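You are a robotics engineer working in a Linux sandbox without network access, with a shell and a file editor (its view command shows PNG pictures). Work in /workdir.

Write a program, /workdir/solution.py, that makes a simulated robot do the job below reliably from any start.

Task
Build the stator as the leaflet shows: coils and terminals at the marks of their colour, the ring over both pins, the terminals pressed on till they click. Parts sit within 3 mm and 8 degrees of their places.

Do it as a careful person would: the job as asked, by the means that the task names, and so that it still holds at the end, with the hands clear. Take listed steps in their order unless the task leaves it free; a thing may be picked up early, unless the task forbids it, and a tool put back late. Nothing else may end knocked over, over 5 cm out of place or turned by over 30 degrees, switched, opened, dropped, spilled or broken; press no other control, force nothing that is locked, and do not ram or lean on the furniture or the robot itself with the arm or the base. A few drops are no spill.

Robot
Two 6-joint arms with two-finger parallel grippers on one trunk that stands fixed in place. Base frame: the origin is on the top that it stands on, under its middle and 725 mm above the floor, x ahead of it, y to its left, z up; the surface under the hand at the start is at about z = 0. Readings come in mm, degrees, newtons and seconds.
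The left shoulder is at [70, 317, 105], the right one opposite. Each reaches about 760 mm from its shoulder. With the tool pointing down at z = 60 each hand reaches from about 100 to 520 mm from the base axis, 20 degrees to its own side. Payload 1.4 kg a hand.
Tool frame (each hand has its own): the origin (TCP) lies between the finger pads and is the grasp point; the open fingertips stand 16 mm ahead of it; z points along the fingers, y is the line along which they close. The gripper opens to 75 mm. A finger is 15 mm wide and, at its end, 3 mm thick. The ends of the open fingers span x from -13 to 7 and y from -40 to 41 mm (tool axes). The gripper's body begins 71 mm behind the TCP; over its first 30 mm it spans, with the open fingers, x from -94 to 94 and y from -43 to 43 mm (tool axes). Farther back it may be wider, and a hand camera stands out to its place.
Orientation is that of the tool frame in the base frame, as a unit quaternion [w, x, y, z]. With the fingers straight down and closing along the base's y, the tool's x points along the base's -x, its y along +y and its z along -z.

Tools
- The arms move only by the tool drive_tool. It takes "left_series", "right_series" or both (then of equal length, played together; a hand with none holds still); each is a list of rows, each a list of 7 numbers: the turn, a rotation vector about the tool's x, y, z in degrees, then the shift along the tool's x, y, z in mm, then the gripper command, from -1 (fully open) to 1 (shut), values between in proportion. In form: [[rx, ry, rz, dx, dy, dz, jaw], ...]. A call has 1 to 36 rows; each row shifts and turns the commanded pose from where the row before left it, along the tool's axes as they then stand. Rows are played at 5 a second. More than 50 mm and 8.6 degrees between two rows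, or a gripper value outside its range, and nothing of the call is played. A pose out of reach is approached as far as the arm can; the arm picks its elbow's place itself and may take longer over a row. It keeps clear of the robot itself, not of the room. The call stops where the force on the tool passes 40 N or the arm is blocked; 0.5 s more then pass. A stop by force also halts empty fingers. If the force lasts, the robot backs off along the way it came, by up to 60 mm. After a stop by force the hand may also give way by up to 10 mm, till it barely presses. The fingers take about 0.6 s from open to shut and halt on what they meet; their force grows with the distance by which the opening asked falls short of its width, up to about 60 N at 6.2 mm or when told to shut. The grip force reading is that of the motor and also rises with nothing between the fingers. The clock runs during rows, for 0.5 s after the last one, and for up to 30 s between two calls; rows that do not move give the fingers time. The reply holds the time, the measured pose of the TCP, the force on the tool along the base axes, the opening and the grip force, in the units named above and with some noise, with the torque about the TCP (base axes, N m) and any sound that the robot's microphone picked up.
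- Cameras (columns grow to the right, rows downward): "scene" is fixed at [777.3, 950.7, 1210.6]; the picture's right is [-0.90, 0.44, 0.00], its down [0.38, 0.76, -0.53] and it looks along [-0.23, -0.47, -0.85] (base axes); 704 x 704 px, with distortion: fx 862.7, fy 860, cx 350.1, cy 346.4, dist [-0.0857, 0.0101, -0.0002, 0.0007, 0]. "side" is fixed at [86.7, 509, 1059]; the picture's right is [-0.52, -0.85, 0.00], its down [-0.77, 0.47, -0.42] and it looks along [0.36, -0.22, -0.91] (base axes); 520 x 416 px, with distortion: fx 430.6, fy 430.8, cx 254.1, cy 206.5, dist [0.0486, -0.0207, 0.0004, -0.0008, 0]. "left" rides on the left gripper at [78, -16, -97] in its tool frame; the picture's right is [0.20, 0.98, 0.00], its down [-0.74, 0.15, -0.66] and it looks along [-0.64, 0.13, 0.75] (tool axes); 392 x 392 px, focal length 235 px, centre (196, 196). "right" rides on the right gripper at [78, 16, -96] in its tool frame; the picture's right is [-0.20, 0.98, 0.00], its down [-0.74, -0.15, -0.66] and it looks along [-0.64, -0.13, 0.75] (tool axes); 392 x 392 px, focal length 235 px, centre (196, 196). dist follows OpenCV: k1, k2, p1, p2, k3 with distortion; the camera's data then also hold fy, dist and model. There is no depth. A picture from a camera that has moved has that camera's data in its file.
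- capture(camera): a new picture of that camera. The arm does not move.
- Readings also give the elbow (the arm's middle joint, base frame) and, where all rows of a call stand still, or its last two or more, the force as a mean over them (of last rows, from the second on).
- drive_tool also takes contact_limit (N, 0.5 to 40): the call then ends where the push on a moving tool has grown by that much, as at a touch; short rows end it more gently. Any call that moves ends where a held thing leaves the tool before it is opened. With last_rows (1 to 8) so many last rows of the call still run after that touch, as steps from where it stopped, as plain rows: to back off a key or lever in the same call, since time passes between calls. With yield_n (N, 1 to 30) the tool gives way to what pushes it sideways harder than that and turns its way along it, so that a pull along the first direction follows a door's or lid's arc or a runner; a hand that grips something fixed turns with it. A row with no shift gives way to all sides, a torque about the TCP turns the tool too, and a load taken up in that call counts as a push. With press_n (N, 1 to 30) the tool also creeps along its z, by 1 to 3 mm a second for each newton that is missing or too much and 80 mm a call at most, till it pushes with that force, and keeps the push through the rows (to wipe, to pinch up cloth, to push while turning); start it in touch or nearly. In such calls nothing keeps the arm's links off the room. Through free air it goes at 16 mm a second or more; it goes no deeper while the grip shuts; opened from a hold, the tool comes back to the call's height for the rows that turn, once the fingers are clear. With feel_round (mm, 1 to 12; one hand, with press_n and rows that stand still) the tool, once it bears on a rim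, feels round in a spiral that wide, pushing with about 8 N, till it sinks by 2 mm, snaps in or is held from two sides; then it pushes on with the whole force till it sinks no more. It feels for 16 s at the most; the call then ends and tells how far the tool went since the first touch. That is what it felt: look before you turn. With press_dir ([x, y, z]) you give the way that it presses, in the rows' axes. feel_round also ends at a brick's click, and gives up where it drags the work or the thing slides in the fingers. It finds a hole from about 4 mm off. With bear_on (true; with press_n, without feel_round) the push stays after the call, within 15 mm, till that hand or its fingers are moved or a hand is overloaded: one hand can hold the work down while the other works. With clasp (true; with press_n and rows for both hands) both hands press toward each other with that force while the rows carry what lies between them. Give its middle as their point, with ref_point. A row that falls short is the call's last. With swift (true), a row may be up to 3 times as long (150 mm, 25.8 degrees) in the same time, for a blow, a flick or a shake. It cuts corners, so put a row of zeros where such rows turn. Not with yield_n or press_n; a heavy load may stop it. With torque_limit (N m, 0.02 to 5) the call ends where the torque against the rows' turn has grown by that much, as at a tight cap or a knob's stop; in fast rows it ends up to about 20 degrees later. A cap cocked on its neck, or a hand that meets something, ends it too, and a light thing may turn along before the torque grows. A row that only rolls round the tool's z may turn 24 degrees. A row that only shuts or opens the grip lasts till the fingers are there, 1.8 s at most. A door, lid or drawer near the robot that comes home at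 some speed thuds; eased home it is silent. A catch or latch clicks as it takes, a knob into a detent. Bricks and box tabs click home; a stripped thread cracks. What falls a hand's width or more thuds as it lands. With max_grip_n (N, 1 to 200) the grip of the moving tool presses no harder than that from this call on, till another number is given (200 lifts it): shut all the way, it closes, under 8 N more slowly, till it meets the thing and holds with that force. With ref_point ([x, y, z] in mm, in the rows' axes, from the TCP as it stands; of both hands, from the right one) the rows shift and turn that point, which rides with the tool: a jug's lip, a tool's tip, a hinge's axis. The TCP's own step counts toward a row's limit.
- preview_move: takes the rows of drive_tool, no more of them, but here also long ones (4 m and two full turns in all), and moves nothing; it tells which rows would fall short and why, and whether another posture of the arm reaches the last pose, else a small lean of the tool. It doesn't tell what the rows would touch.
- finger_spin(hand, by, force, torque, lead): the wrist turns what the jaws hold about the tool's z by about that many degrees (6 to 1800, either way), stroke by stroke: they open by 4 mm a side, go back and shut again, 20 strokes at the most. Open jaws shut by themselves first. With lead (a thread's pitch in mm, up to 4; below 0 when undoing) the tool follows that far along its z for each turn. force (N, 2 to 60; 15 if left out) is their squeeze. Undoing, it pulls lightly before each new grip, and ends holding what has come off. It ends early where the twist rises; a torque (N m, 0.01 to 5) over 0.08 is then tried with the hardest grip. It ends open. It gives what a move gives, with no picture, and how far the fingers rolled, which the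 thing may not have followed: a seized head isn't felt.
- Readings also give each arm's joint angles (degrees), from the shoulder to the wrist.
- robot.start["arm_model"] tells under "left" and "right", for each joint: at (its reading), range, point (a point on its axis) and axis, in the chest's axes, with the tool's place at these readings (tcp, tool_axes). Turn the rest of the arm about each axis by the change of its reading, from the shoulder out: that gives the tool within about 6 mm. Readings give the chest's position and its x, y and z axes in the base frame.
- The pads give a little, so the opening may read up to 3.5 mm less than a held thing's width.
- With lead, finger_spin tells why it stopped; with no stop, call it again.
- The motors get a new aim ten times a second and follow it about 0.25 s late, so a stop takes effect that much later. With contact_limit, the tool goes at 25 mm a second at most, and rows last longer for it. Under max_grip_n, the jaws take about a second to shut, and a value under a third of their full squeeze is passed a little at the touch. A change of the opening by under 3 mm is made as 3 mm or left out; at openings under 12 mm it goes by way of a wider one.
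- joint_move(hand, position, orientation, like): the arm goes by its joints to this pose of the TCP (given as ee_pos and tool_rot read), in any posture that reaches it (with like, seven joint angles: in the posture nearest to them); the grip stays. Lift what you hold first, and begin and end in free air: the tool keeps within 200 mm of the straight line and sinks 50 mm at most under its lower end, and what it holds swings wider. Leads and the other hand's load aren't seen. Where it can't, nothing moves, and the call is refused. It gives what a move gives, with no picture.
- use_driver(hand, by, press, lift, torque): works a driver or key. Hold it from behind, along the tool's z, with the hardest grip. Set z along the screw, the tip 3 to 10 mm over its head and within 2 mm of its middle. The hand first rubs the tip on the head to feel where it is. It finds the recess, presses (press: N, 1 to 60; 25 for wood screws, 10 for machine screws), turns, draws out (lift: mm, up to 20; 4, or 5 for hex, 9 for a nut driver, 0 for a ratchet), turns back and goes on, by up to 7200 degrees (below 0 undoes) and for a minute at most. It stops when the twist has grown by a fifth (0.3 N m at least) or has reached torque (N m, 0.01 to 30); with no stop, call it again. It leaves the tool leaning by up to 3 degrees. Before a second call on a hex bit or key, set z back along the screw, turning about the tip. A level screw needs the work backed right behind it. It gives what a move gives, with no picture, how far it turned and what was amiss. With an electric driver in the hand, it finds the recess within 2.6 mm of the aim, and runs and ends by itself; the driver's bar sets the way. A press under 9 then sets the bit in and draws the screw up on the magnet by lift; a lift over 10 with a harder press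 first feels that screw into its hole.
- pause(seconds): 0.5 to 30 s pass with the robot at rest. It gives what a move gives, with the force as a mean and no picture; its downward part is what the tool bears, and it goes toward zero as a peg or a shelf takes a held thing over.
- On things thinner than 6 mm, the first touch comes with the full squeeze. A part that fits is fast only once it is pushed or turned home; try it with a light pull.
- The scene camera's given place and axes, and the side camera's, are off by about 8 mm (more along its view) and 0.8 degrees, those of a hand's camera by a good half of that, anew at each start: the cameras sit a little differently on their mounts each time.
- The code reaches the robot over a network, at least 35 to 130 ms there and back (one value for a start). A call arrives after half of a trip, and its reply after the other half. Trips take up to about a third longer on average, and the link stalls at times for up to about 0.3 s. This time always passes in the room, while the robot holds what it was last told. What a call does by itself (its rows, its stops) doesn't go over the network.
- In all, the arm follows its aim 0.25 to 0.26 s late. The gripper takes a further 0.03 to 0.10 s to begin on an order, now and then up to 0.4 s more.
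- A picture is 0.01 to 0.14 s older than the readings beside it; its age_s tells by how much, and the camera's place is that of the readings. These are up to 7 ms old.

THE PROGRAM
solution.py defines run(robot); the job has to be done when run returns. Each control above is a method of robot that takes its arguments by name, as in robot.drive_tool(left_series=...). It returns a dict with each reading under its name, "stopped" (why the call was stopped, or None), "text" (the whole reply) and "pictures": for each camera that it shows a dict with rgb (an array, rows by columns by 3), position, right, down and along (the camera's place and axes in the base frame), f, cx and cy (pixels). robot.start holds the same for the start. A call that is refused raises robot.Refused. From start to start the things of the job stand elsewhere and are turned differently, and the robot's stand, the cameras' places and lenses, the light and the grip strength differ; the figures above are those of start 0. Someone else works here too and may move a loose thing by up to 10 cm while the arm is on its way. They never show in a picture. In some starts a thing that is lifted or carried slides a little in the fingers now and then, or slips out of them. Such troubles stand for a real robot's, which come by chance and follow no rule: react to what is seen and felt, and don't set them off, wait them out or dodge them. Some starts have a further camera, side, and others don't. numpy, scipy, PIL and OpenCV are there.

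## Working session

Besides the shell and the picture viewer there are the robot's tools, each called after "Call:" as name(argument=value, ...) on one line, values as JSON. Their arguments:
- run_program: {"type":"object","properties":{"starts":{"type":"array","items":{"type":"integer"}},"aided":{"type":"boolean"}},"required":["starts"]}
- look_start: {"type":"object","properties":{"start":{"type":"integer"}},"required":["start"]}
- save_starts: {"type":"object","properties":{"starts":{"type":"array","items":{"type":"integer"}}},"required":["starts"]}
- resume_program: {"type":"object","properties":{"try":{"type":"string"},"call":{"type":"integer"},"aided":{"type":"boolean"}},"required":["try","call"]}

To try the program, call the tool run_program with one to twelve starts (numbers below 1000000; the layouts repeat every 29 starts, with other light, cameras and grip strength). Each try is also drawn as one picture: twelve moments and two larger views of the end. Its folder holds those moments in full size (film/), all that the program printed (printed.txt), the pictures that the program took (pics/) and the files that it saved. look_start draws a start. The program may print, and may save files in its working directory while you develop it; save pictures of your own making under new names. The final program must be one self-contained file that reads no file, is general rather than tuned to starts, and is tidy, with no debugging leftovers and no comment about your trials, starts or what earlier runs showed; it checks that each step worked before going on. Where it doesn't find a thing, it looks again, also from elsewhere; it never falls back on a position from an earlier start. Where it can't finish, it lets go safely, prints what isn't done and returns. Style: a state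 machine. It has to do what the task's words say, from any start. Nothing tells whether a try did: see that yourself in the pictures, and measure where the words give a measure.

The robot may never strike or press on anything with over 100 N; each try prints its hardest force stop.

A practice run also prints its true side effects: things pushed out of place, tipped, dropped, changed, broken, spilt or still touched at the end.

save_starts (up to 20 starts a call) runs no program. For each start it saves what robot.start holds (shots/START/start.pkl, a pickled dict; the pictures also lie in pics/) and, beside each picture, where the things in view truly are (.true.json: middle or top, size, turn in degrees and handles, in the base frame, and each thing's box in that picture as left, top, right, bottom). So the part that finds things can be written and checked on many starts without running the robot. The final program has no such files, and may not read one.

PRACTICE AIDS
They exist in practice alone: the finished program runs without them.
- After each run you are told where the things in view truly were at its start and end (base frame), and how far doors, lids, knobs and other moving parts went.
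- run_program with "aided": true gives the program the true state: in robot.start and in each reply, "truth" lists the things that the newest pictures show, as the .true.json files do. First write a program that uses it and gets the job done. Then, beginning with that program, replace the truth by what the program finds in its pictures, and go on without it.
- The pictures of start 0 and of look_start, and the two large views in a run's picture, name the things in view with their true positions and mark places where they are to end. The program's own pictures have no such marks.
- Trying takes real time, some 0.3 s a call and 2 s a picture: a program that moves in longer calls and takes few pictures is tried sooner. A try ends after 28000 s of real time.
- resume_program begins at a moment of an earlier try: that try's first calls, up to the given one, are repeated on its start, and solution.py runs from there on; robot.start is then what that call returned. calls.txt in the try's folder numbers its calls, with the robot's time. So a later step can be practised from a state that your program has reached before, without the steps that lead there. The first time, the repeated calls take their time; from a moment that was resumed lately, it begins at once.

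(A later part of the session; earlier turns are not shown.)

```bash
cd /workdir; cat src/e_*.py src/f_*.py
```

```text
# ---------------------------------------------------------------------------------------------- kinematics

LOWEST = np.array([-148, -88, 2, -88, -88, -118.0])
HIGHEST = np.array([148, 118, 175, 88, 88, 118.0])
JOINT_AXES = (2, 1, 1, 1, 0, 2)
JOINT_ZEROS = (0, 0, 90, 90, 0, 0)
LINKS = ([20, 0, 0], [0, 0, 264], [245, 0, 60], [0, 0, -74], [0, 0, 0])
FLIP = np.diag([-1.0, 1, -1, 1])
TOOL = FLIP @ shift([44, 0, 166.3])
MASSES = ((1, 1.5, [0, 0, 132]), (2, 1.0, [122, 0, 30]), (3, 0.45, [0, 0, -37]), (4, 0.4, [0, 0, 0]), (5, 0.7, [-5, 0, -70]))


def spin(axis, angles):
    """Turns about one coordinate axis, for any array of angles."""
    angles = np.radians(angles)
    poses = np.tile(np.eye(4), (*np.shape(angles), 1, 1))
    a, b = (axis + 1) % 3, (axis + 2) % 3
    poses[..., a, a] = poses[..., b, b] = np.cos(angles)
    poses[..., b, a], poses[..., a, b] = np.sin(angles), -np.sin(angles)
    return poses


def link_poses(base, joints):
    poses = [np.eye(4)]
    for k, offset in enumerate((base, *LINKS)):
        poses.append(poses[-1] @ shift(offset) @ spin(JOINT_AXES[k], joints[..., k] - JOINT_ZEROS[k]))
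    return poses[1:]


def tool_pose(base, joints):
    return link_poses(base, joints)[-1] @ TOOL


def solve_joints(base, poses):
    """The joint angles that give tool poses, not a number where the arm is too short."""
    wrist = shift(-base) @ poses @ inverse(TOOL)
    swing = np.degrees(np.arctan2(wrist[..., 1, 3], wrist[..., 0, 3]))
    wrist = spin(2, -swing) @ wrist
    pitch = np.arctan2(wrist[..., 0, 2], wrist[..., 2, 2])
    x = wrist[..., 0, 3] - LINKS[3][2] * np.sin(pitch) - LINKS[0][0]
    z = wrist[..., 2, 3] - LINKS[3][2] * np.cos(pitch)
    upper, fore = norm(LINKS[1]), norm(LINKS[2])
    cosine = (x ** 2 + z ** 2 - upper ** 2 - fore ** 2) / (2 * upper * fore)
    bend = np.arccos(np.where(abs(cosine) <= 1, cosine, np.nan))
    shoulder = np.arctan2(x, z) - np.arctan2(fore * np.sin(bend), upper + fore * cosine)
    elbow = bend + np.arctan2(LINKS[2][2], LINKS[2][0])
    rest = [shoulder, elbow, pitch + np.pi - shoulder - elbow, np.arcsin(np.clip(-wrist[..., 1, 2], -1, 1)),
            np.arctan2(wrist[..., 1, 0], wrist[..., 1, 1])]
    return np.stack([swing, *np.degrees(rest)], -1)


def slack(joints):
    """How many degrees the joints stay from their nearest limit; the elbow's is the straight arm."""
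    room = np.minimum(joints - LOWEST, HIGHEST - joints)
    room[..., 2] = np.minimum(room[..., 2], joints[..., 2] - 18)
    return np.nan_to_num(room.min(-1), nan=-99)


def gravity_torques(base, joints):
    links = link_poses(base, joints)
    torques = np.zeros(np.shape(joints))
    for link, mass, middle in MASSES:
        place = (links[link] @ [*middle, 1])[..., :3]
        for k in range(1, link + 1):
            lever = np.cross(links[k][..., :3, JOINT_AXES[k]], place - links[k][..., :3, 3])
            torques[..., k] -= 0.00981 * mass * lever[..., 2]
    return torques
# ---------------------------------------------------------------------------------------------- the arm

# What makes the camera lie elsewhere than it is read: the joints' offsets, their sag per N m, the camera's seat, the stand's tilt.
USUAL_ERRORS = np.r_[0, 0, 0, 0, 0, 0, 0, 0.05, 0.09, 0.45, 0.7, 0, 0, 0, 0, 0, 0, 0, 0, -0.75]
ERROR_SPREAD = np.r_[0.3, 2, 2, 2, 2, 2, 0.01, 0.05, 0.07, 0.3, 0.3, 0.01, 5, 5, 5, 0.4, 0.4, 0.4, 0.25, 0.4]


class Arm:
    """One arm with its camera. It is driven by joint angles as the motors read them, and learns where these truly lead."""

    def __init__(self, robot, side):
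        self.robot, self.side = robot, side
        self.base = np.array([60, 300.0 if side == "left" else -300.0, 105])
        self.reply = robot.start
        self.aim = self.joints
        self.jaw = -1.0
        self.mount = inverse(tool_pose(self.base, self.joints)) @ stated_pose(robot.start["pictures"][side])
        self.eye = self.mount
        self.errors = USUAL_ERRORS
        self.sightings, self.barred = [], []
        self.clicks = 0
        self.adrift = False

    def read(self, name):
        return np.array(self.reply[f"{self.side}_{name}"], float)

    @property
    def joints(self):
        pose = shift(self.read("ee_pos"))
        pose[:3, :3] = Rotation.from_quat(np.roll(self.read("tool_rot"), -1)).as_matrix()
        return solve_joints(self.base, pose)

    @property
    def width(self):
        return float(self.read("width"))

    @property
    def span(self):
        """The opening for which the fingers need room in the rows to come."""
        return max(self.width, 37.6 * (1 - self.jaw))

    @property
    def pose(self):
        return self.hand_pose(self.joints)

    def camera_pose(self, joints, errors=None, torques=None):
        errors = self.errors if errors is None else errors
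        torques = gravity_torques(self.base, joints) if torques is None else torques
        return self.tilt(errors) @ tool_pose(self.base, joints + errors[:6] + errors[6:12] * torques) @ nudge(self.mount, errors[12:18])

    def tilt(self, errors):
        return shift(self.base) @ turn([*errors[18:20], 0]) @ shift(-self.base)

    def hand_pose(self, joints):
        return self.camera_pose(joints) @ inverse(self.eye)

    def joints_for(self, poses):
        true = solve_joints(self.base, inverse(self.tilt(self.errors)) @ poses @ self.eye @ inverse(nudge(self.mount, self.errors[12:18])))
        return true - self.errors[:6] - self.errors[6:12] * gravity_torques(self.base, true - self.errors[:6])

    def look(self):
        picture = self.robot.capture(camera=self.side)["pictures"][self.side]
        view = View(picture)
        view.joints, view.width = solve_joints(self.base, view.pose @ inverse(self.mount)), self.width
        return self.placed(view)

    def placed(self, view):
        """A view of this arm's camera, placed by what is known now."""
        view.pose = self.camera_pose(view.joints)
        view.hand = view.pose @ inverse(self.eye)
        view.bodies = [(finger_shape(round(view.width)), view.hand), (gripper_shape(), view.hand)]
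        return view

    def calibrate(self, housing):
        """Fits the errors and the level housing's pose to the sightings, which are (joints, housing as the camera saw it)."""
        joints, seen = map(np.array, zip(*self.sightings))
        torques = gravity_torques(self.base, joints)
        rim = shift(RIM * Z)

        def moved(values):
            return nudge(housing, np.array([*values[20:22], 0, 0, 0, values[22]]))

        def misses(values):
            gaps = inverse(moved(values) @ rim) @ self.camera_pose(joints, values[:20], torques) @ seen @ rim
            turns = Rotation.from_matrix(gaps[:, :3, :3]).as_rotvec(degrees=True)
            return np.r_[gaps[:, :3, 3].ravel() / 0.5, turns.ravel() / 0.25, (values[:20] - USUAL_ERRORS) / ERROR_SPREAD]

        values = least_squares(misses, np.r_[self.errors, 0, 0, 0], loss="soft_l1", f_scale=2, x_scale="jac", max_nfev=30).x
        self.errors = values[:20]
        return moved(values)

    def calibrate_fingers(self, views):
        """Finds the fingers in the camera's pictures."""
        shots = [(view.among([]), finger_shape(round(view.width, 1))) for view in views]
        span = np.arange(-14, 14.1, 1.5)
        offsets = grid(span, span, span[::2]).reshape(-1, 3) @ self.mount[:3, :3].T
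        scores = 0
        for view, shape in shots:
            view.pose, view.bodies = self.mount, [(gripper_shape(), shift(14 * Z))]
            points, _, normals, materials, _ = visible_edges(view, shape, np.eye(4))
            outline = np.flatnonzero((materials == NOTHING).any(1))[::4]
            outward = (normals * np.where(materials[:, :1] == DARK, 1, -1))[outline]
            light = cv2.GaussianBlur(np.log(view.rgb.max(-1) + 20), (0, 0), 2)
            slope = sample(np.dstack(np.gradient(light)[::-1]), view.project(points[outline] + offsets[:, None]))
            scores = scores + np.clip((slope * outward).sum(-1), -0.03, 0.08).mean(1)
        fingers, share, _ = fit_pose(shots, shift(offsets[scores.argmax()]), [5, 5, 5, 0.4, 0.4, 0.4], (4, 3, 2, 1.5), np.eye(4))
        self.eye = inverse(fingers) @ self.mount
        return share

    def drive(self, path, mm=40, **options):
        """Plays a path of joint angles, in rows of at most mm. Returns why it stopped early, or None."""
        aims = [self.aim]
        for goal in path:
            line = tool_pose(self.base, np.linspace(aims[-1], goal, 9))
            steps = np.array([difference(b, a) for a, b in zip(line, line[1:])])
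            count = int(8 * max(norm(steps[:, :3], axis=1).max() / mm, norm(steps[:, 3:], axis=1).max() / 8.2)) + 1
            aims += list(np.linspace(aims[-1], goal, count + 1)[1:])
        for first in range(0, len(aims) - 1, 36):
            stopped = self.play(np.array(aims[first:first + 37]), options)
            if stopped:
                return stopped
        return None

    def play(self, aims, options):
        """Plays one call's rows from the first aim on, unless the robot would keep its arm from one of them."""
        poses = tool_pose(self.base, aims)
        rows = [[*rotation_vector(move).tolist(), *move[:3, 3].tolist(), self.jaw] for move in inverse(poses[:-1]) @ poses[1:]]
        series = {f"{self.side}_series": rows}
        short = np.ptp(aims, axis=0).max() > 3 and re.search(r"fall short: row (\d+)", self.robot.preview_move(**series)["text"])
        if short:
            self.barred.append(aims[int(short[1])])
            return "a posture is barred"
        self.reply = self.robot.drive_tool(**series, **options)
        lines = self.reply["text"].splitlines()
        self.clicks += any("snap" in line or "click" in line for line in lines if line.startswith("heard"))
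        stopped = self.reply["stopped"] or next((line for line in lines if "out of reach" in line), None)
        self.aim = aims[-1]
        if stopped or "press_n" in options:
            self.aim, self.adrift = self.joints, True
        if stopped and "row's line" in stopped:
            line = np.linspace(aims[:-1], aims[1:], 20).reshape(-1, 6)
            self.aim = line[norm(tool_pose(self.base, line)[:, :3, 3] - self.read("ee_pos"), axis=1).argmin()]
        return stopped

    def anchor(self):
        """Rows go on from the robot's own aim. Where that isn't known exactly, a move to the spot sets it anew."""
        if self.adrift:
            pose = tool_pose(self.base, self.aim)
            with suppress(self.robot.Refused):
                self.reply = self.robot.joint_move(hand=self.side, position=pose[:3, 3].tolist(), like=self.read("joint angles").tolist(),
                                                   orientation=np.roll(Rotation.from_matrix(pose[:3, :3]).as_quat(), 1).tolist())
                self.adrift = False

    def open_to(self, width):
        """Sets the opening for the rows to come."""
        self.jaw = float(np.clip(1 - width / 37.6, -1, 1))

    def grip(self, width):
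        self.open_to(width)
        self.drive([self.aim] * 4)


def shaken(joints, rows=8):
    """A path that trembles about joint angles less and less, which frees the joints from their friction."""
    return [joints + np.array([1, 1, -1, 1, -1, 1]) * (1 - row / rows) * (-1) ** row for row in range(rows + 1)]
```

```bash
cd /workdir; cat src/g_*.py src/h_*.py
```

```text
# ---------------------------------------------------------------------------------------------- finding things


def top_view(view, image, z, low, high, cell):
    """An image of a view as it would look from straight above, if all in it lay at the height z."""
    plane = grid(np.arange(low[0], high[0], cell), np.arange(low[1], high[1], cell))
    return sample(image, view.project(np.dstack([plane, np.full(plane.shape[:2], z)])))


def find_housing(view, low=(-100, -750), high=(800, 750), cell=2):
    """Seeks the twelve marks on their white rim. Returns a score and the pose, which may be half a turn off."""
    image = top_view(view, view.rgb, RIM, low, high, cell)
    red, green, blue = np.moveaxis(image, -1, 0)
    value, least = image.max(-1) + 20, image.min(-1)
    tints = np.dstack([red - np.maximum(green, blue), np.minimum(red, green) - blue, 1.3 * (blue - np.maximum(red, green))])
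    tints = 127 * (tints / value[..., None] + 1)
    marks = cv2.GaussianBlur(ramp(tints - cv2.medianBlur(np.uint8(tints.clip(0, 255)), 15), 0, 25), (0, 0), 1.2)
    white = ramp(least / value, 0.55, 0.7) * ramp(least / np.percentile(view.rgb.max(-1), 70), 0.7, 0.9)
    white = cv2.GaussianBlur(np.float32(white), (0, 0), 1)
    border = 80 // cell

    def around(layer, radius, angle):
        x, y = border + (polar(radius, angle)[:2] / cell).round().astype(int)
        return layer[y:y + layer.shape[0] - 2 * border, x:x + layer.shape[1] - 2 * border]

    best = 0, np.eye(4)
    for yaw in range(0, 30, 3):
        gaps = [around(white, 71.5, yaw + 30 * slot + 15) for slot in range(12)]
        seen = [around(marks, 74.4, yaw + 30 * slot) * (gaps[slot] + gaps[slot - 1])[..., None] / 2 for slot in range(12)]
        for first in range(6):
            scores = sum(seen[(first + slot) % 12][..., slot_colour(slot)] for slot in range(12))
            if scores.max() > best[0]:
                cells = np.array(np.unravel_index(scores.argmax(), scores.shape)[::-1]) + border
                best = scores.max(), shift([*(low + cell * cells), 0]) @ turn((yaw + 30 * first) * Z)
    return best


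def find_leaflet(views, housing):
    """Seeks the outline of the leaflet, which faces the housing from beyond it. Returns a score and the pose."""
    corners = np.array([[0, -208, 0], [0, 208, 0], [-150, 208, 260], [-150, -208, 260]])
    outline = [(np.linspace(a, b, 9)[1:-1], 8 * (c - b) / norm(c - b))
               for a, b, c in zip(corners, np.roll(corners, -1, 0), np.roll(corners, -2, 0))]
    sides = [np.vstack([points + side * inward for points, inward in outline]) for side in (1, -1)]
    offsets = grid(np.arange(-330, -100, 6), np.arange(-200, 201, 6), [0]).reshape(-1, 1, 3)
    lights = []
    for view in views:
        paper = np.log(view.rgb[..., 0] + 20) * ramp(view.rgb.min(-1) / (view.rgb.max(-1) + 1), 0.3, 0.5)
        lights.append(np.dstack([cv2.GaussianBlur(paper, (0, 0), 1), view.uncovered()]))
    best = 0, np.eye(4)
    for yaw in range(0, 360, 2):
        frame = shift(housing[:3, 3]) @ turn(yaw * Z)
        if frame[:3, 0] @ housing[:3, 3] < 0.3 * norm(housing[:3, 3]):
            scores = 0
            for view, light in zip(views, lights):
                inside, outside = (sample(light, view.project(apply(frame, points + offsets))) for points in sides)
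                scores += ((np.clip(inside[..., 0] - outside[..., 0], -0.1, 0.3) - 0.08) * inside[..., 1] * outside[..., 1]).sum(1)
            if scores.max() > best[0]:
                best = scores.max(), frame @ shift(offsets[scores.argmax(), 0])
    return best


@dataclass(eq=False)
class Part:
    kind: str
    colour: int
    pose: np.ndarray
    detail: float = 0.0
    quality: float = 0.0
    evidence: float = 0.0
    sure: bool = False
    placed: bool = False
    clicked: bool = False
    failures: int = 0
    failed_grasps: tuple = ()

    @property
    def shape(self):
        return ring_shape() if self.kind == "ring" else {"coil": coil_shape, "terminal": terminal_shape}[self.kind](self.colour)

    @property
    def place(self):
        return self.pose[:3, 3]

    def __str__(self):
        return "ring" if self.kind == "ring" else f"{COLOURS[self.colour]} {self.kind}"


# The directions in a part's own axes that can point up when it rests, the usual ones first.
RESTS = {"coil": ([Z], [X, -X, [0.26, 0.97, 0], [0.26, -0.97, 0], [-0.83, 0.55, 0], [-0.83, -0.55, 0], -Z]),
         "terminal": ([X, Z], []), "ring": ([Z], [])}

# How many mm of a part's edges must be found to trust its kind and pose.
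SURE_LENGTHS = {"coil": 45, "terminal": 28, "ring": 100}


def resting(shape, up, place, yaws, support=0.0):
    """The poses, one for each yaw, of a shape that rests at a place with a direction of its own pointing up."""
    up = np.array(up) / norm(up)
    tip = turn(180 * X if up[2] < -0.99 else angle_between(up, Z) * np.cross(up, Z) / max(norm(np.cross(up, Z)), 1e-9))
    return shift([*place[:2], support - (shape.corners @ up).min()]) @ spin(2, np.array(yaws, float)) @ tip


def refined(view, part, sigma=(6, 6, 5, 3, 3, 12), reaches=(4, 2.5, 1.5)):
    """The part as the view's edges place it, with a quality of zero if the view doesn't bear it out."""
    pose, share, length = fit_pose([(view, part.shape)], part.pose, sigma, reaches)
    agreement = colour_agreement(view, part.shape, pose)
    sound = share > 0.25 and agreement > 0.4 and length > 25 * view.scale(pose[:3, 3])
    detail, quality = view.scale(pose[:3, 3]), sound * length * share * agreement
    return replace(part, pose=pose, detail=detail, quality=quality, sure=quality > SURE_LENGTHS[part.kind] * max(detail, 0.7))


END_FOR_END = shift(-7 * Z) @ turn(180 * Y)


def tip_evidence(view, part):
    """How much better patches of even colour explain a terminal's two ends as it is posed than end for end."""
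    span = np.arange(-20, 20.1, 0.4) * view.scale(part.place)
    pixels = (view.project(apply(part.pose, -3.5 * Z)) + grid(span, span)).reshape(-1, 2)
    casts = [view.cast(part.shape, pose, pixels) for pose in (part.pose, part.pose @ END_FOR_END)]
    body, brass = (np.uint8((casts[0][1] == kind) | (casts[1][1] == kind)).reshape(len(span), -1) for kind in (part.colour, BRASS))
    keep = (cv2.dilate(brass, np.ones((11, 11))) > cv2.morphologyEx(body, cv2.MORPH_GRADIENT, np.ones((7, 7)))).ravel()
    keep &= view.inside(pixels) & (view.free_range(pixels) > norm(part.place - view.pose[:3, 3]) - 10)
    if keep.sum() < 50:
        return 0.0
    ends = norm(pixels[keep, None] - view.project(apply(part.pose, [9 * Z, -16 * Z])), axis=-1).argmin(1)
    colours = np.log(sample(view.rgb, pixels[keep, None])[:, 0] + 30)
    colours -= 0.6 * colours.mean(1, keepdims=True)
    misfits = []
    for _, materials, normals in casts:
        patches = (2 * materials + abs(normals[:, 2]).round())[keep] + 20 * ends
        misfits.append(sum(np.log(colours[patches == patch].var(0).sum() + 0.002) * (patches == patch).sum() for patch in set(patches)))
    return (misfits[1] - misfits[0]) / 1000


def socket_evidence(view, part):
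    """How well it fits a terminal's pose that the end turned to the camera has a dark middle, or has none."""
    eye = apply(inverse(part.pose), view.pose[:3, 3])
    facing = -eye[2] / norm(eye)
    circles = apply(part.pose, [[polar(radius, angle, -14 if facing > 0 else 7.5) for angle in range(0, 360, 20)] for radius in (1, 5.5)])
    if abs(facing) < 0.4 or not view.shows(circles[0]).all():
        return 0.0
    middle, rim = np.median(np.log(sample(view.rgb, view.project(circles))[..., 1] + 20), axis=1)
    return 0.4 * facing * (np.clip(rim - middle, 0, 0.8) - 0.27)


def right_way_round(view, part, before=None):
    """The part; a terminal is turned end for end if the view and what was known before speak for that."""
    if part.kind != "terminal":
        return part
    evidence = tip_evidence(view, part) + socket_evidence(view, part)
    if before is not None:
        evidence += 0.5 * before.evidence * before.pose[:3, 2] @ part.pose[:3, 2]
    return replace(part, pose=part.pose @ END_FOR_END if evidence < 0 else part.pose, evidence=abs(evidence))


def tipped(view, part):
    """The part, tipped and turned step by step until its picture fits best; it may lean on something."""
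    pose, turns = part.pose, np.vstack([np.zeros(6), np.eye(6)[3:], -np.eye(6)[3:]])
    for step in (20, 20, 12, 12, 6):
        pose = match(view, part.shape, [nudge(pose, step * way) for way in turns], 6)[0][1]
    return refined(view, replace(part, pose=pose), (6, 6, 8, 10, 10, 12), (6, 4, 4, 2.5, 2.5, 1.5))


def grounded(view, part):
    """A part that seems about as high as the top is taken to rest on it, which tells its range better than its size does."""
    lowest = apply(part.pose, part.shape.corners)[:, 2].min()
    if lowest > (3 if part.kind == "coil" else 7) or part.kind == "coil" and part.detail > 1.2:
        return part
    pose = part.pose
    if part.kind != "coil":
        up = pose[2, :3] * ([0, 0, 1] if abs(pose[2, 2]) > 0.7 else [1, 1, 0])
        axis = np.cross(pose[:3, :3] @ up / norm(up), Z)
        pose = nudge(pose, np.r_[0, 0, 0, np.degrees(axis)])
    ray = part.place - view.pose[:3, 3]
    pose = shift(-ray / ray[2] * apply(pose, part.shape.corners)[:, 2].min()) @ pose
    found = refined(view, replace(part, pose=pose), (3, 3, 0.1, 0.3, 0.3, 5), (2.5, 1.5))
    return found if found.quality > 0.5 * part.quality else part


def identify(view, colour, pixel):
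    """The coil or terminal that best explains the colour at a pixel, or None."""
    found = []
    behind = view.pose[2, 3] + view.free_range(np.array([pixel]))[0] * view.rays(pixel)[2]
    supports = [0] if behind < 5 else [support for support in (10, FLOOR, RIM, COIL_TOP, RING_TOP) if abs(support - behind) < 30]
    for support, rarity, kind in itertools.product(supports, (0, 1), ("terminal", "coil")):
        shape = Part(kind, colour, None).shape
        for up in RESTS[kind][rarity]:
            lift = support or 2 * (kind == "coil")
            height = resting(shape, up, (0, 0), [0], lift)[0, 2, 3]
            yaws = [0] if kind == "terminal" and up[2] else range(0, 360, 15)
            poses = resting(shape, up, view.at_height(pixel, height), yaws, lift)
            matches = match(view, shape, poses, 0.6 * shape.radius)
            other = next((item for item in matches if norm(rotation_vector(item[1] @ inverse(matches[0][1]))) > 100), None)
            found += [(item[0] * (1 - 0.1 * rarity), Part(kind, colour, item[1])) for item in (matches[0], other) if item]
    found.sort(key=lambda item: -item[0])
    coils, terminals = ([part for score, part in found if part.kind == kind and score > 60] for kind in ("coil", "terminal"))
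    best = max((refined(view, part) for part in coils[:5] + terminals[:2]), key=lambda part: part.quality, default=None)
    if coils and not best.sure and view.scale(coils[0].place) > 0.8:
        best = max([best, *(tipped(view, part) for part in coils[:6])], key=lambda part: part.quality)
    return best if best and best.quality else None


def colour_spots(view):
    """The patches of part colours that no known body explains, as (colour, pixel), the largest first."""
    spots = []
    for colour in COLOURS:
        mask = np.uint8((view.likeness[..., colour] > 0.5) * view.uncovered((colour, COPPER, DARK, BRASS)))
        count, labels = cv2.connectedComponents(cv2.dilate(mask, np.ones((5, 5))))
        for label in range(1, count):
            pixels = np.argwhere((labels == label) & (mask > 0))[:, ::-1]
            place = view.at_height(pixels.mean(0), 20)
            area = len(pixels) / view.scale(place) ** 2
            if len(pixels) > 12 and 50 < area < 3000 and norm(place - view.pose[:3, 3]) < 600:
                spots.append((area, colour, pixels.mean(0)))
    return [spot[1:] for spot in sorted(spots, key=lambda spot: -spot[0])]


def identify_ring(view, spots):
    """The ring, if two of the spots are discs on it, or None."""
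    found = []
    for (first, a), (second, b) in itertools.combinations(spots, 2):
        discs = [polar(51, POSTS[colour]) for colour in (first, second)]
        a, b = view.at_height([a, b], 12) * [1, 1, 0]
        if first != second and abs(norm(b - a) - norm(discs[1] - discs[0])) < 7:
            pose = shift((a + b) / 2) @ turn((bearing(b - a) - bearing(discs[1] - discs[0])) * Z) @ shift(-(discs[0] + discs[1]) / 2)
            score, pose = match(view, ring_shape(), [nudge(pose, np.array([0, 0, 0, 0, 0, yaw])) for yaw in (-4, 0, 4)], 10)[0]
            if score > 900:
                found.append(refined(view, Part("ring", RED, pose), (6, 6, 4, 2, 2, 6), (6, 4, 2.5, 1.5)))
    best = max(found, key=lambda part: part.quality, default=None)
    return best if best and best.sure else None


def seek_ring(view, place):
    """The ring as it lies on or near its place on the housing."""
    poses = [place @ turn(yaw * Z) for yaw in range(-30, 31, 5)]
    fits = [refined(view, Part("ring", RED, pose), (8, 8, 6, 6, 6, 6), (8, 6, 4, 2.5, 1.5)) for _, pose in match(view, ring_shape(), poses, 35)[:3]]
    return max(fits, key=lambda fit: fit.quality)
# ---------------------------------------------------------------------------------------------- the bench

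MAP_LOW, MAP_HIGH = np.array([-400, -1152]), np.array([1008, 1152])
GROUND_CELL, HEIGHT_CELL = 8, 2


class World:
    """What is known of the bench: housing, leaflet, parts, the idle arm, and where the top is bare."""

    def __init__(self):
        self.housing = self.leaflet = self.stand = None
        self.parts, self.lost = [], []
        self.idle_arm = []
        cells = grid(*(np.arange(low, high, GROUND_CELL) + GROUND_CELL / 2 for low, high in zip(MAP_LOW, MAP_HIGH)))
        self.cells = np.dstack([cells, np.zeros(cells.shape[:2])])
        self.seen, self.green, self.blue, self.detail = np.zeros((4, *cells.shape[:2]), np.float32)

    def bodies(self, *but):
        fixed = [(housing_shape(), self.housing), (pins_shape(), self.housing), (leaflet_shape(6), self.leaflet)]
        return [body for body in fixed if body[1] is not None] + [(part.shape, part.pose) for part in self.parts if part not in but]

    def loose(self, kind, colour=None):
        return [part for part in self.parts if part.kind == kind and not part.placed and colour in (None, part.colour)]

    def observe(self, view, focus=None, held=None):
        """Brings the loose parts and the map of the top up to date. The part in focus is judged afresh."""
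        for part in [part for part in self.parts if not part.placed and part is not held]:
            own, scale = view.among(self.bodies(part)), view.scale(part.place)
            shown = own.shows(apply(part.pose, part.shape.edges[::8, 0]), 4).mean()
            if shown > 0.25 if part is focus else shown > 0.8 and scale > max(0.6, 0.8 * part.detail * part.sure):
                self.update(part, self.track(own, part, part is focus or scale > 1.2 * part.detail))
        tried = []
        while True:
            own = view.among(self.bodies())
            spots = colour_spots(own.among([(labels_shape(), self.housing)]))
            found = None if tried or any(part.kind == "ring" for part in self.parts) else identify_ring(own, spots)
            spots = [spot for spot in spots if all(norm(spot[1] - pixel) > 6 for pixel in tried)]
            if not found and spots:
                tried.append(spots[0][1])
                found = identify(own, *spots[0])
            if found:
                self.add(grounded(own, right_way_round(own, found)))
            elif not spots:
                break
        self.map_ground(own)
        self.parts = [part for part in self.parts if part.sure or at_cells(self.inland(), part.place) > 0]

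    @staticmethod
    def track(view, part, afresh):
        poses = [nudge(part.pose, np.array([0, 0, 0, 0, 0, yaw])) for yaw in (0, -8, 8)]
        found = [refined(view, replace(part, pose=match(view, part.shape, poses, 12)[0][1]))]
        if (afresh or not found[0].sure) and part.kind != "ring" and view.inside(view.project(part.place)):
            other = identify(view, part.colour, view.project(part.place))
            found += [other] if other and other.quality > 1.1 * found[0].quality else []
        return grounded(view, right_way_round(view, found[-1], part)) if found[-1].quality else None

    def update(self, part, found):
        if found:
            part.sure = found.sure or part.sure and found.kind == part.kind and norm(found.place - part.place) < 15
            part.kind, part.pose, part.detail, part.quality, part.evidence = found.kind, found.pose, found.detail, found.quality, found.evidence
        else:
            self.lose(part)

    def lose(self, part):
        self.parts.remove(part)
        if part.sure:
            self.lost.append(part.place)

    def add(self, found):
        """Takes in a part, unless a better sighting stands in its place."""
        rivals = [part for part in self.parts if part.shape.distance(apply(inverse(part.pose) @ found.pose, found.shape.middles)).min() < 0
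                  or found.shape.distance(apply(inverse(found.pose) @ part.pose, part.shape.middles)).min() < 0]
        if -12 < found.place[2] < 120 and all(not part.placed and part.quality < found.quality for part in rivals):
            self.parts = [part for part in self.parts if part not in rivals] + [found]
            if found.kind == "ring":
                self.forget_ground(found.place, found.shape.radius + 15)

    def map_ground(self, view):
        looks = sample(np.dstack([view.likeness[..., TABLE], view.likeness[..., BLUE], view.uncovered()]), view.project(self.cells))
        offsets = self.cells - view.pose[:3, 3]
        detail = looks[..., 2] * view.focal[0] * np.sqrt(abs(offsets[..., 2]) / norm(offsets, axis=-1) ** 3)
        self.detail = np.maximum(self.detail, detail)
        self.seen += detail ** 3
        self.green += detail ** 3 * looks[..., 0]
        self.blue += detail ** 3 * looks[..., 1]

    def forget_ground(self, place, radius):
        near = norm(self.cells[..., :2] - place[:2], axis=-1) < radius
        self.seen[near] = self.green[near] = self.blue[near] = 0

    def ground_heights(self):
        """Trays and plates count as low steps; a blue bin, and wide stretches not yet seen, as high ones."""
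        def patches(mask):
            return cv2.morphologyEx(np.uint8(mask & (self.seen > 0.01)), cv2.MORPH_OPEN, np.ones((4, 4)), borderValue=0)

        clutter = patches(self.green < 0.3 * self.seen)
        tall = cv2.dilate(patches(self.blue > 0.5 * self.seen), np.ones((5, 5)))
        unseen = cv2.morphologyEx(np.uint8(self.seen <= 0.01), cv2.MORPH_OPEN, np.ones((15, 15)))
        return np.max([12 * clutter, 80 * tall, 60 * unseen], 0).astype(np.float32)

    def bare(self):
        return cv2.medianBlur(np.uint8((self.seen > 0.01) & (self.green > 0.5 * self.seen)), 3)

    def inland(self):
        """For each cell, how far it lies within the outline of what was seen of the top."""
        top, bare = np.zeros(self.seen.shape, np.uint8), cv2.findNonZero(self.bare())
        if bare is not None:
            cv2.fillConvexPoly(top, cv2.convexHull(bare), 1)
        return GROUND_CELL * cv2.distanceTransform(top, cv2.DIST_L2, 5).clip(0, 100)


def at_cells(values, places):
    """What a map of the ground's cells holds at places."""
    columns, rows = (((places[..., k] - MAP_LOW[k]) // GROUND_CELL).astype(int).clip(0, size - 1) for k, size in enumerate(values.shape[::-1]))
    return values[rows, columns]


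class Obstacles:
    """The heights of all that stands on the bench, grown sideways by three margins."""

    MARGINS = (2, 8, 16)

    def __init__(self, world, *but):
        heights = cv2.resize(world.ground_heights(), None, None, *[GROUND_CELL / HEIGHT_CELL] * 2, cv2.INTER_NEAREST)
        blocks = [apply(pose, corners) for shape, pose in world.bodies(*but) if pose is not world.leaflet for corners, _ in shape.blocks]
        blocks += [apply(world.housing, box(-100, 100, -100, 100, 0, 10)), apply(world.housing, box(-82, 82, -82, 82, 0, FLOOR))]
        blocks += [cylinder(53, 0, 47), cylinder(40, 0, 110), cylinder(28, 0, 900), *world.idle_arm]
        if world.leaflet is None:
            ahead = shift(world.housing[:3, 3]) @ turn(bearing(world.housing[:3, 3] - world.stand) * Z)
            blocks += [apply(ahead, box(90, 600, -600, 600, 0, 280))]
        else:
            blocks += [apply(world.leaflet, box(-200, 10 - 0.58 * z, -218, 218, 0, z + 20)) for z in range(0, 270, 20)]
        for corners in sorted(map(np.array, blocks), key=lambda corners: corners[:, 2].max()):
            outline = cv2.convexHull(np.int32(16 * ((corners[:, :2] - MAP_LOW) / HEIGHT_CELL - 0.5)))
            x, y, columns, rows = cv2.boundingRect(outline // 16)
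            window = heights[max(y, 0):max(y + rows + 1, 0), max(x, 0):max(x + columns + 1, 0)]
            if window.size:
                layer = cv2.fillConvexPoly(np.zeros_like(window), outline - [16 * max(x, 0), 16 * max(y, 0)], corners[:, 2].max(), shift=4)
                np.maximum(window, layer, out=window)
        self.maps = [heights] + [cv2.dilate(heights, cv2.getStructuringElement(cv2.MORPH_ELLIPSE, (margin + 1,) * 2))
                                 for margin in self.MARGINS]

    def depth(self, poses, points, level):
        """For each pose, how deep its points dip into the heights at worst; below zero they are clear."""
        world = np.float32(poses[..., :3, :3]) @ np.float32(points.T) + np.float32(poses[..., :3, 3:])
        columns, rows = (((world[..., k, :] - MAP_LOW[k]) / HEIGHT_CELL).astype(int).clip(0, size - 1)
                         for k, size in enumerate(self.maps[level].shape[::-1]))
        return (self.maps[level][rows, columns] - world[..., 2, :]).max(-1)
```

```bash
cd /workdir; cat src/i_*.py
```

```text
# ---------------------------------------------------------------------------------------------- planning


def skin(corners, spacing):
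    """Points along the edges of a block."""
    return Shape([(corners, DARK)], spacing).edges[:, 0]


def tube(start, end, radius):
    start, end = np.array(start, float), np.array(end, float)
    across = np.linalg.svd([end - start])[2][1:]
    rim = np.array([polar(radius, angle)[:2] for angle in range(0, 360, 45)]) @ across
    return (np.linspace(start, end, int(norm(end - start) / 22) + 2)[:, None] + rim).reshape(-1, 3)


@lru_cache(None)
def tip_points(width):
    return np.vstack([skin(corners, 3) for corners, _ in finger_shape(width).blocks[::3]])


@lru_cache(None)
def hand_points(width):
    """The hand without its fingertips, with the camera on its stalk on either side."""
    fins = [skin(corners, 10) for index, (corners, _) in enumerate(finger_shape(width).blocks) if index % 3]
    heels = [skin(box(-92, 8, side * width / 2, side * (width / 2 + 25), -70, -51), 14) for side in (-1, 1)]
    return np.vstack([*fins, *heels, skin(box(-96, 14, -46, 46, -101, -64), 14), tube([-44, 0, -100], [-44, 0, -190], 34),
                      tube([-10, 0, -135], [70, 0, -105], 14), tube([78, -30, -100], [78, 30, -100], 20)])


LINK_POINTS = {2: tube([0, 0, 0], [245, 0, 60], 40), 3: tube([0, 0, 20], [0, 0, -95], 40)}
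OWN_BODY = ((0, [0, 0, -105], [10, 0, 0], 48), (1, [0, 0, 0], [0, 0, 264], 42), (2, [0, 0, 30], [170, 0, 55], 36))


def self_depth(arm, joints, points):
    """How deep points of the hand dip into the arm's own foot, upper arm and forearm; barred postures count as such too."""
    links, hand, depths = link_poses(arm.base, joints), arm.hand_pose(joints), []
    for link, start, end, radius in OWN_BODY:
        poses, axis = shift(-np.array(start)) @ inverse(links[link]) @ hand, np.subtract(end, start)
        local = points @ np.swapaxes(poses[..., :3, :3], -1, -2) + poses[..., None, :3, 3]
        along = np.clip(local @ axis / (axis @ axis), 0, 1)
        depths.append(radius - norm(local - along[..., None] * axis, axis=-1).min(-1))
    return np.max(depths + [20 - 4 * norm((joints - barred) * [1, 1, 1, 0.5, 0.5, 0.3], axis=-1) for barred in arm.barred], 0)


def arm_depth(arm, obstacles, joints, width, level):
    """How deep the arm without its fingertips dips into the obstacles, or into itself."""
    links, points = link_poses(arm.base, joints), hand_points(round(width))
    depths = [obstacles.depth(links[link], own, 3) + 10 for link, own in LINK_POINTS.items()]
    depths += [obstacles.depth(arm.hand_pose(joints), points, level) + 3 * level, self_depth(arm, joints, points[::3]) + 2 * level - 3]
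    return np.max(depths, 0)


def front_points(width, load):
    return np.vstack([tip_points(round(width))[::3], *([] if load is None else [load])])


def travel_depths(arm, obstacles, joints, width, load):
    """How deep the arm and the points of its load dip into each of the margins that are kept in travel, along the last axis."""
    hand, links, front, rest = arm.hand_pose(joints), link_poses(arm.base, joints), front_points(width, load), hand_points(round(width))
    depths = [obstacles.depth(hand, points, level) + 14 for points in (front, rest) for level in (1, 2, 3)]
    depths += [obstacles.depth(links[link], own, 3) + 14 for link, own in LINK_POINTS.items()]
    return np.stack([*depths, self_depth(arm, joints, np.vstack([front, rest[::3]])) + 22], -1)


def flying_height(arm, joints, width, load):
    upward = arm.hand_pose(joints)[..., 2, :]
    return (upward[..., :3] @ front_points(width, load).T).min(-1) + upward[..., 3]


# A height that clears even the parts that aren't known, and the shoulder, elbow and wrist angles of some high postures.
CRUISE = 68
FOLDS = np.array([[-14, 106, 84], [4, 88, 84], [-15, 85, 70], [-10, 60, 80]])


def plan_path(arm, obstacles, goal, width, load, leeway):
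    """A path of joint angles to the goal that is as clear as its ends but for the leeway, or None."""
    start = arm.aim
    ends = np.array([start, goal])
    end_depths, end_heights = travel_depths(arm, obstacles, ends, width, load).clip(0), flying_height(arm, ends, width, load)
    end_places = arm.hand_pose(ends)[:, None, :2, 3]

    @lru_cache(None)
    def clear(a, b):
        line = np.linspace(stops[a], stops[b], int(abs(stops[b] - stops[a]) @ [0.7, 0.7, 0.7, 0.5, 0.5, 0.2]) + 2)
        slopes = end_heights[:, None] + 0.5 * norm(arm.hand_pose(line)[:, :2, 3] - end_places, axis=-1) - 5
        return ((flying_height(arm, line, width, load) > slopes.min(0).clip(None, CRUISE)).all()
                and (travel_depths(arm, obstacles, line, width, load) < np.maximum(end_depths[0] * (a == 0), end_depths[1] * (b == 1)) + leeway).all())

    def lifted(joints):
        straight = [arm.joints_for(raised(arm.hand_pose(joints), height)) for height in (25, 55, 90)]
        return straight + [joints - [0, *lift, 0, 0] for lift in ([4, 2, 0], [10, 4, -4], [18, 8, -5])]

    stops = [start, goal, *lifted(start), *lifted(goal)]
    stops += [np.array([end[0], *fold, 0, roll]) for end in (start, goal) for fold in FOLDS for roll in (end[5], (start[5] + goal[5]) / 2)]
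    stops = stops[:2] + [joints for joints in stops[2:] if slack(joints) > 1]
    queue, done = [(0, 0, [0])], set()
    while queue:
        _, length, path = heapq.heappop(queue)
        last = path[-1]
        if last not in done and (last == 0 or clear(path[-2], last)):
            if last == 1:
                return [stops[index] for index in path[1:]]
            done.add(last)
            for index in set(range(len(stops))) - done:
                step, rest = (norm((stops[index] - stops[other]) * [1, 1, 1, 1, 1, 0.5]) for other in (last, 1))
                heapq.heappush(queue, (length + step + 3 + rest, length + step + 3, path + [index]))
    return None


@dataclass(eq=False)
class Grasp:
    """The hand's pose in a part's frame, the part's width there, and what speaks against it."""
    pose: np.ndarray
    width: float
    cost: float
    final: bool

    @property
    def opening(self):
        return round(self.width + 14)


def pinches(point, closing, towards, leans, depth, width, cost=0.0, final=()):
    """Grasps that shut along closing on a point, depth from the fingertips; they point at towards, leaned about closing."""
    grasps = []
    for lean, flip in itertools.product(leans, (1, -1)):
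        pose = shift(point)
        along = apply(turn(lean * np.array(closing)), towards)
        pose[:3, :3] = np.transpose([np.cross(flip * np.array(closing), along), flip * np.array(closing), along])
        grasps.append(Grasp(pose @ shift([-0.6, 0, depth - 16]), width, cost, lean in final))
    return grasps


@lru_cache(None)
def grasps_of(kind):
    if kind == "terminal":
        return (pinches([0, 0, 0.5], Y, -Z, (0, 12), 4.5, 15, final=(0, 12))
                + pinches([0, 0, 0.5], Y, -Z, (45, 50, 55, 65, 75, 90, 105, 115, 125, 135), 3.5, 15)
                + pinches([0, 0, 0], Z, -X, (0,), 4, 28, 2))
    if kind == "ring":
        return [grasp for angle in range(-240, 91, 15) if not 30 < angle % 360 < 150
                for grasp in pinches(polar(51, angle, 6.5), polar(1, angle), -Z, (0, -15, 15, -28, 28, -40, 40), 4, 22,
                                     abs(angle + 75) / 40, (0, -15, 15) if abs(angle + 75) < 50 else ())]
    around = range(-180, 180, 15)
    return (pinches([-5.2, 0, 21.5], X, -Z, range(-60, 61, 10), 5, 18.6, final=(-10, 0, 10))
            + pinches([3.1, 0, 20.5], Y, -Z, range(-40, 41, 10), 5, 28.8, 1.5)
            + pinches([0, 0, 4], X, -Z, [lean for lean in around if 40 < abs(lean) < 140], 5, 35, 1)
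            + pinches([9, 0, 4], Y, -Z, [lean for lean in around if 40 < abs(lean) < 140], 5, 32.6, 1)
            + pinches([-5.2, 0, -21.5], X, Z, range(-45, 46, 15), 4, 18.6, 1))


HOVER = 32


def grasp_costs(arm, obstacles, poses, grasps, spare=14):
    """What it costs to have each grasp on a part in each pose, with the fingers spare mm wider; infinite where it can't be."""
    hands = poses[:, None] @ np.array([grasp.pose for grasp in grasps])
    leans = np.degrees(np.arccos(np.clip(-hands[..., 2, 2], -1, 1)))
    costs = (leans / 35) ** 2 + [grasp.cost for grasp in grasps]
    costs[(leans > 80) | (abs(hands[..., 2, 1]) > 0.35)] = np.inf
    some = np.isfinite(costs)
    joints, room = np.zeros((*costs.shape, 6)), np.zeros(costs.shape)
    joints[some] = arm.joints_for(hands[some])
    room[some] = np.minimum(slack(joints[some]), slack(arm.joints_for(raised(hands[some], HOVER))) + 1)
    costs += np.where(room > 3, ramp(room, 10, 3), np.inf)
    widths = np.array([round(grasp.width + spare) for grasp in grasps])
    for width in set(widths):
        some = np.isfinite(costs) & (widths == width)
        if some.any():
            tips = [obstacles.depth(hands[some], tip_points(width), level) for level in (0, 1, 2)]
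            rest = [arm_depth(arm, obstacles, joints[some], width, level) for level in (1, 2)]
            costs[some] += np.where((tips[0] > 1) | (rest[0] > 0), np.inf, 2 * (tips[1] > 1) + 0.5 * (tips[2] > 1) + 3 * (rest[1] > 0))
    return costs


@dataclass
class Move:
    """Take a part with a grasp, the hand at a pose, and bring it to the goal of that index, or else to a stop on the way."""
    grasp: Grasp
    hand: np.ndarray
    pose: np.ndarray
    goal: int
    cost: float


def handiness(world, arm, obstacles, part):
    """For each cell of the bench, the room that a part has there, its distance from the arm, and how handy the place is."""
    reach = norm(world.cells[..., :2] - arm.base[:2], axis=-1)
    standing = cv2.resize(obstacles.maps[0], reach.shape[::-1], interpolation=cv2.INTER_AREA) > 1
    room = GROUND_CELL * cv2.distanceTransform(world.bare() & ~standing, cv2.DIST_L2, 5) - (80 if part.kind == "ring" else 26)
    return room, reach, np.minimum(room, 70) + np.minimum(world.inland(), 180) / 3 - abs(reach - 320) / 5


def free_spots(world, arm, obstacles, part, count=6):
    """Bare places within easy reach where a part can be set down, spread over the bench."""
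    room, reach, merit = handiness(world, arm, obstacles, part)
    swing = np.degrees(np.arctan2(*(world.cells[..., k] - arm.base[k] for k in (1, 0))))
    merit -= norm(world.cells - world.housing[:3, 3], axis=-1) / 12
    merit[(room < 10) | (reach < 200) | (reach > 480) | (abs(swing) > 125)] = -np.inf
    spots = []
    while len(spots) < count and np.isfinite(merit.max()):
        spots.append(world.cells.reshape(-1, 3)[merit.argmax()])
        merit[norm(world.cells - spots[-1], axis=-1) < 70] = -np.inf
    return spots


def plan_move(world, arm, part, goals, detours=True, favourite=None):
    """The first move of the cheapest way, with two stops at most, to bring a part to one of the goal poses; or None."""
    obstacles, grasps = Obstacles(world, part), grasps_of(part.kind)
    alike = part.pose @ spin(2, np.arange(0, 360, 10.0) if part.kind == "terminal" else np.zeros(1))
    starts = grasp_costs(arm, obstacles, alike, grasps)
    hands = alike[:, None] @ np.array([grasp.pose for grasp in grasps])
    starts += np.arccos(np.clip(hands[..., :3, 0] @ arm.pose[:3, 0], -1, 1)) / 20
    start = starts.min(0) + [1.5 * (part.failed_grasps.count(grasp) - (grasp is favourite)) for grasp in grasps]
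    ends = grasp_costs(arm, obstacles, goals, grasps, 5) + [0 if grasp.final else np.inf for grasp in grasps]
    goal, grasp = np.unravel_index((start + ends).argmin(), ends.shape)
    pose, cost = goals[goal], start[grasp] + ends[goal, grasp]
    spots = free_spots(world, arm, obstacles, part) if detours and cost > 5 and np.isfinite(start.min()) else []
    if spots:
        ups = {"coil": [Z, *([] if part.pose[2, 2] > 0.9 else [part.pose[2, :3], X])], "terminal": [[0.16, 0, 1], X], "ring": [Z]}[part.kind]
        stops = np.array([[resting(part.shape, up, spot, range(0, 360, 20)) for spot in spots] for up in ups])
        leaving = grasp_costs(arm, obstacles, stops.reshape(-1, 4, 4), grasps) + 2
        taking = leaving.reshape(*stops.shape[:3], -1).copy()
        if part.kind == "terminal":
            taking[0] = taking[0].min(1, keepdims=True)
        taking = taking.reshape(leaving.shape)
        onward = (taking + ends.min(0)).min(1)
        onward = np.minimum(onward, (taking + (leaving + onward[:, None]).min(0)).min(1))
        totals = start + leaving + onward[:, None]
        if totals.min() < cost:
            stop, grasp = np.unravel_index(totals.argmin(), totals.shape)
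            goal, pose, cost = None, stops.reshape(-1, 4, 4)[stop], totals.min()
    return Move(grasps[grasp], hands[starts[:, grasp].argmin(), grasp], pose, goal, cost) if np.isfinite(cost) else None


def plan_rest(world, arm, part, grasp):
    """A move that sets the held part down on a bare place, or None."""
    obstacles = Obstacles(world, part)
    ups = [up for group in RESTS[part.kind] for up in group] + [part.pose[2, :3] * [1, 1, 0]] * (part.kind == "terminal")
    stops = [resting(part.shape, up, spot, range(0, 360, 20)) for spot in free_spots(world, arm, obstacles, part) for up in ups if norm(up) > 0.5]
    if stops:
        stops = np.vstack(stops)
        costs = grasp_costs(arm, obstacles, stops, [grasp], 6)[:, 0] + 2 * (1 - stops[:, 2, 2])
        if np.isfinite(costs.min()):
            return Move(grasp, None, stops[costs.argmin()], None, costs.min())
    return None


RAKES = np.array([turn(yaw * Z) @ turn(-lean * Y) @ turn(roll * Z) @ FLIP @ shift([-0.6, 0, -16])
                  for lean in (*range(-20, 30, 10), *range(30, 67, 4)) for roll in range(-90, 91, 30) for yaw in (-10, 0, 10)])


def plan_stroke(arm, obstacles, others, part, stroke):
    """The hand's pose behind a part from which the shut fingertips can make the stroke, or None."""
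    away = -stroke / norm(stroke)
    crest = part.place * [1, 1, 0] - 40 * (part.kind == "ring") * away
    steps = np.arange(4, 41, 3)
    hands = np.vstack([shift(crest + step * away) @ turn(bearing(part.place - arm.base) * Z) @ RAKES for step in steps])
    hands[:, 2, 3] += obstacles.depth(hands, tip_points(0), 1).clip(2)
    tips, shifts = (hands @ [0.6, 0, 16, 1])[:, 2], np.array([shift(share * stroke) for share in (0, 0.5, 1)])
    joints = arm.joints_for(shifts[:, None] @ hands)
    keep = (slack(joints).min(0) > 1.5) & (tips < apply(part.pose, part.shape.middles)[:, 2].min() + 10)
    if keep.any():
        keep[keep] = (arm_depth(arm, obstacles, joints[0, keep], 0, 1) < 0) & (arm_depth(arm, others, joints[1:, keep], 0, 1).max(0) < 0)
    costs = np.where(keep, tips + abs(np.repeat(steps, len(RAKES)) - 26) / 12 + 6 * (1 + hands[:, 2, 2]), np.inf)
    return hands[costs.argmin()] if keep.any() else None


def plan_drag(world, arm, part):
    """The hand's pose and the stroke that rake a part to a handier place, or None."""
    obstacles, others = Obstacles(world), Obstacles(world, part)
    _, reach, merit = handiness(world, arm, others, part)
    merit -= 2 * (abs(reach - 350) - 130).clip(0)
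    strokes = []
    for angle in bearing(part.place - arm.base) + np.arange(0, 360, 15):
        steps = np.array([polar(length, angle) for length in range(20, 121 if part.kind == "ring" else 71, 10)])
        depths = others.depth(np.array([shift(step) @ part.pose for step in steps]), part.shape.edges[::6, 0], 1)
        steps = steps[:np.argmax(np.r_[depths, 99] > 5)]
        if len(steps):
            gains = at_cells(merit, part.place + steps) - at_cells(merit, part.place)
            strokes += [(gains.max(), steps[gains.argmax()])] if gains.max() > 0 else []
    for _, stroke in sorted(strokes, key=lambda item: -item[0]):
        hand = plan_stroke(arm, obstacles, others, part, stroke)
        if hand is not None:
            return hand, stroke
    return None


def slot_pose(slot, lift=0.0):
    """A coil's pose in the housing's frame."""
    return turn(30 * slot * Z) @ shift([52.6, 0, FLOOR + 25.5 + lift])


def post_pose(colour, lift=0.0):
    """A terminal's pose in the ring's frame."""
    return shift(polar(51, POSTS[colour], POST_TOP - COIL_TOP + 2 + lift))


def idle_blocks(arm):
    links = link_poses(arm.base, arm.aim)
    parts = [apply(links[link], tube(start, end, radius)) for link, start, end, radius in OWN_BODY]
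    return parts + [apply(links[link], points) for link, points in LINK_POINTS.items()] + [apply(arm.hand_pose(arm.aim), hand_points(40))]
```

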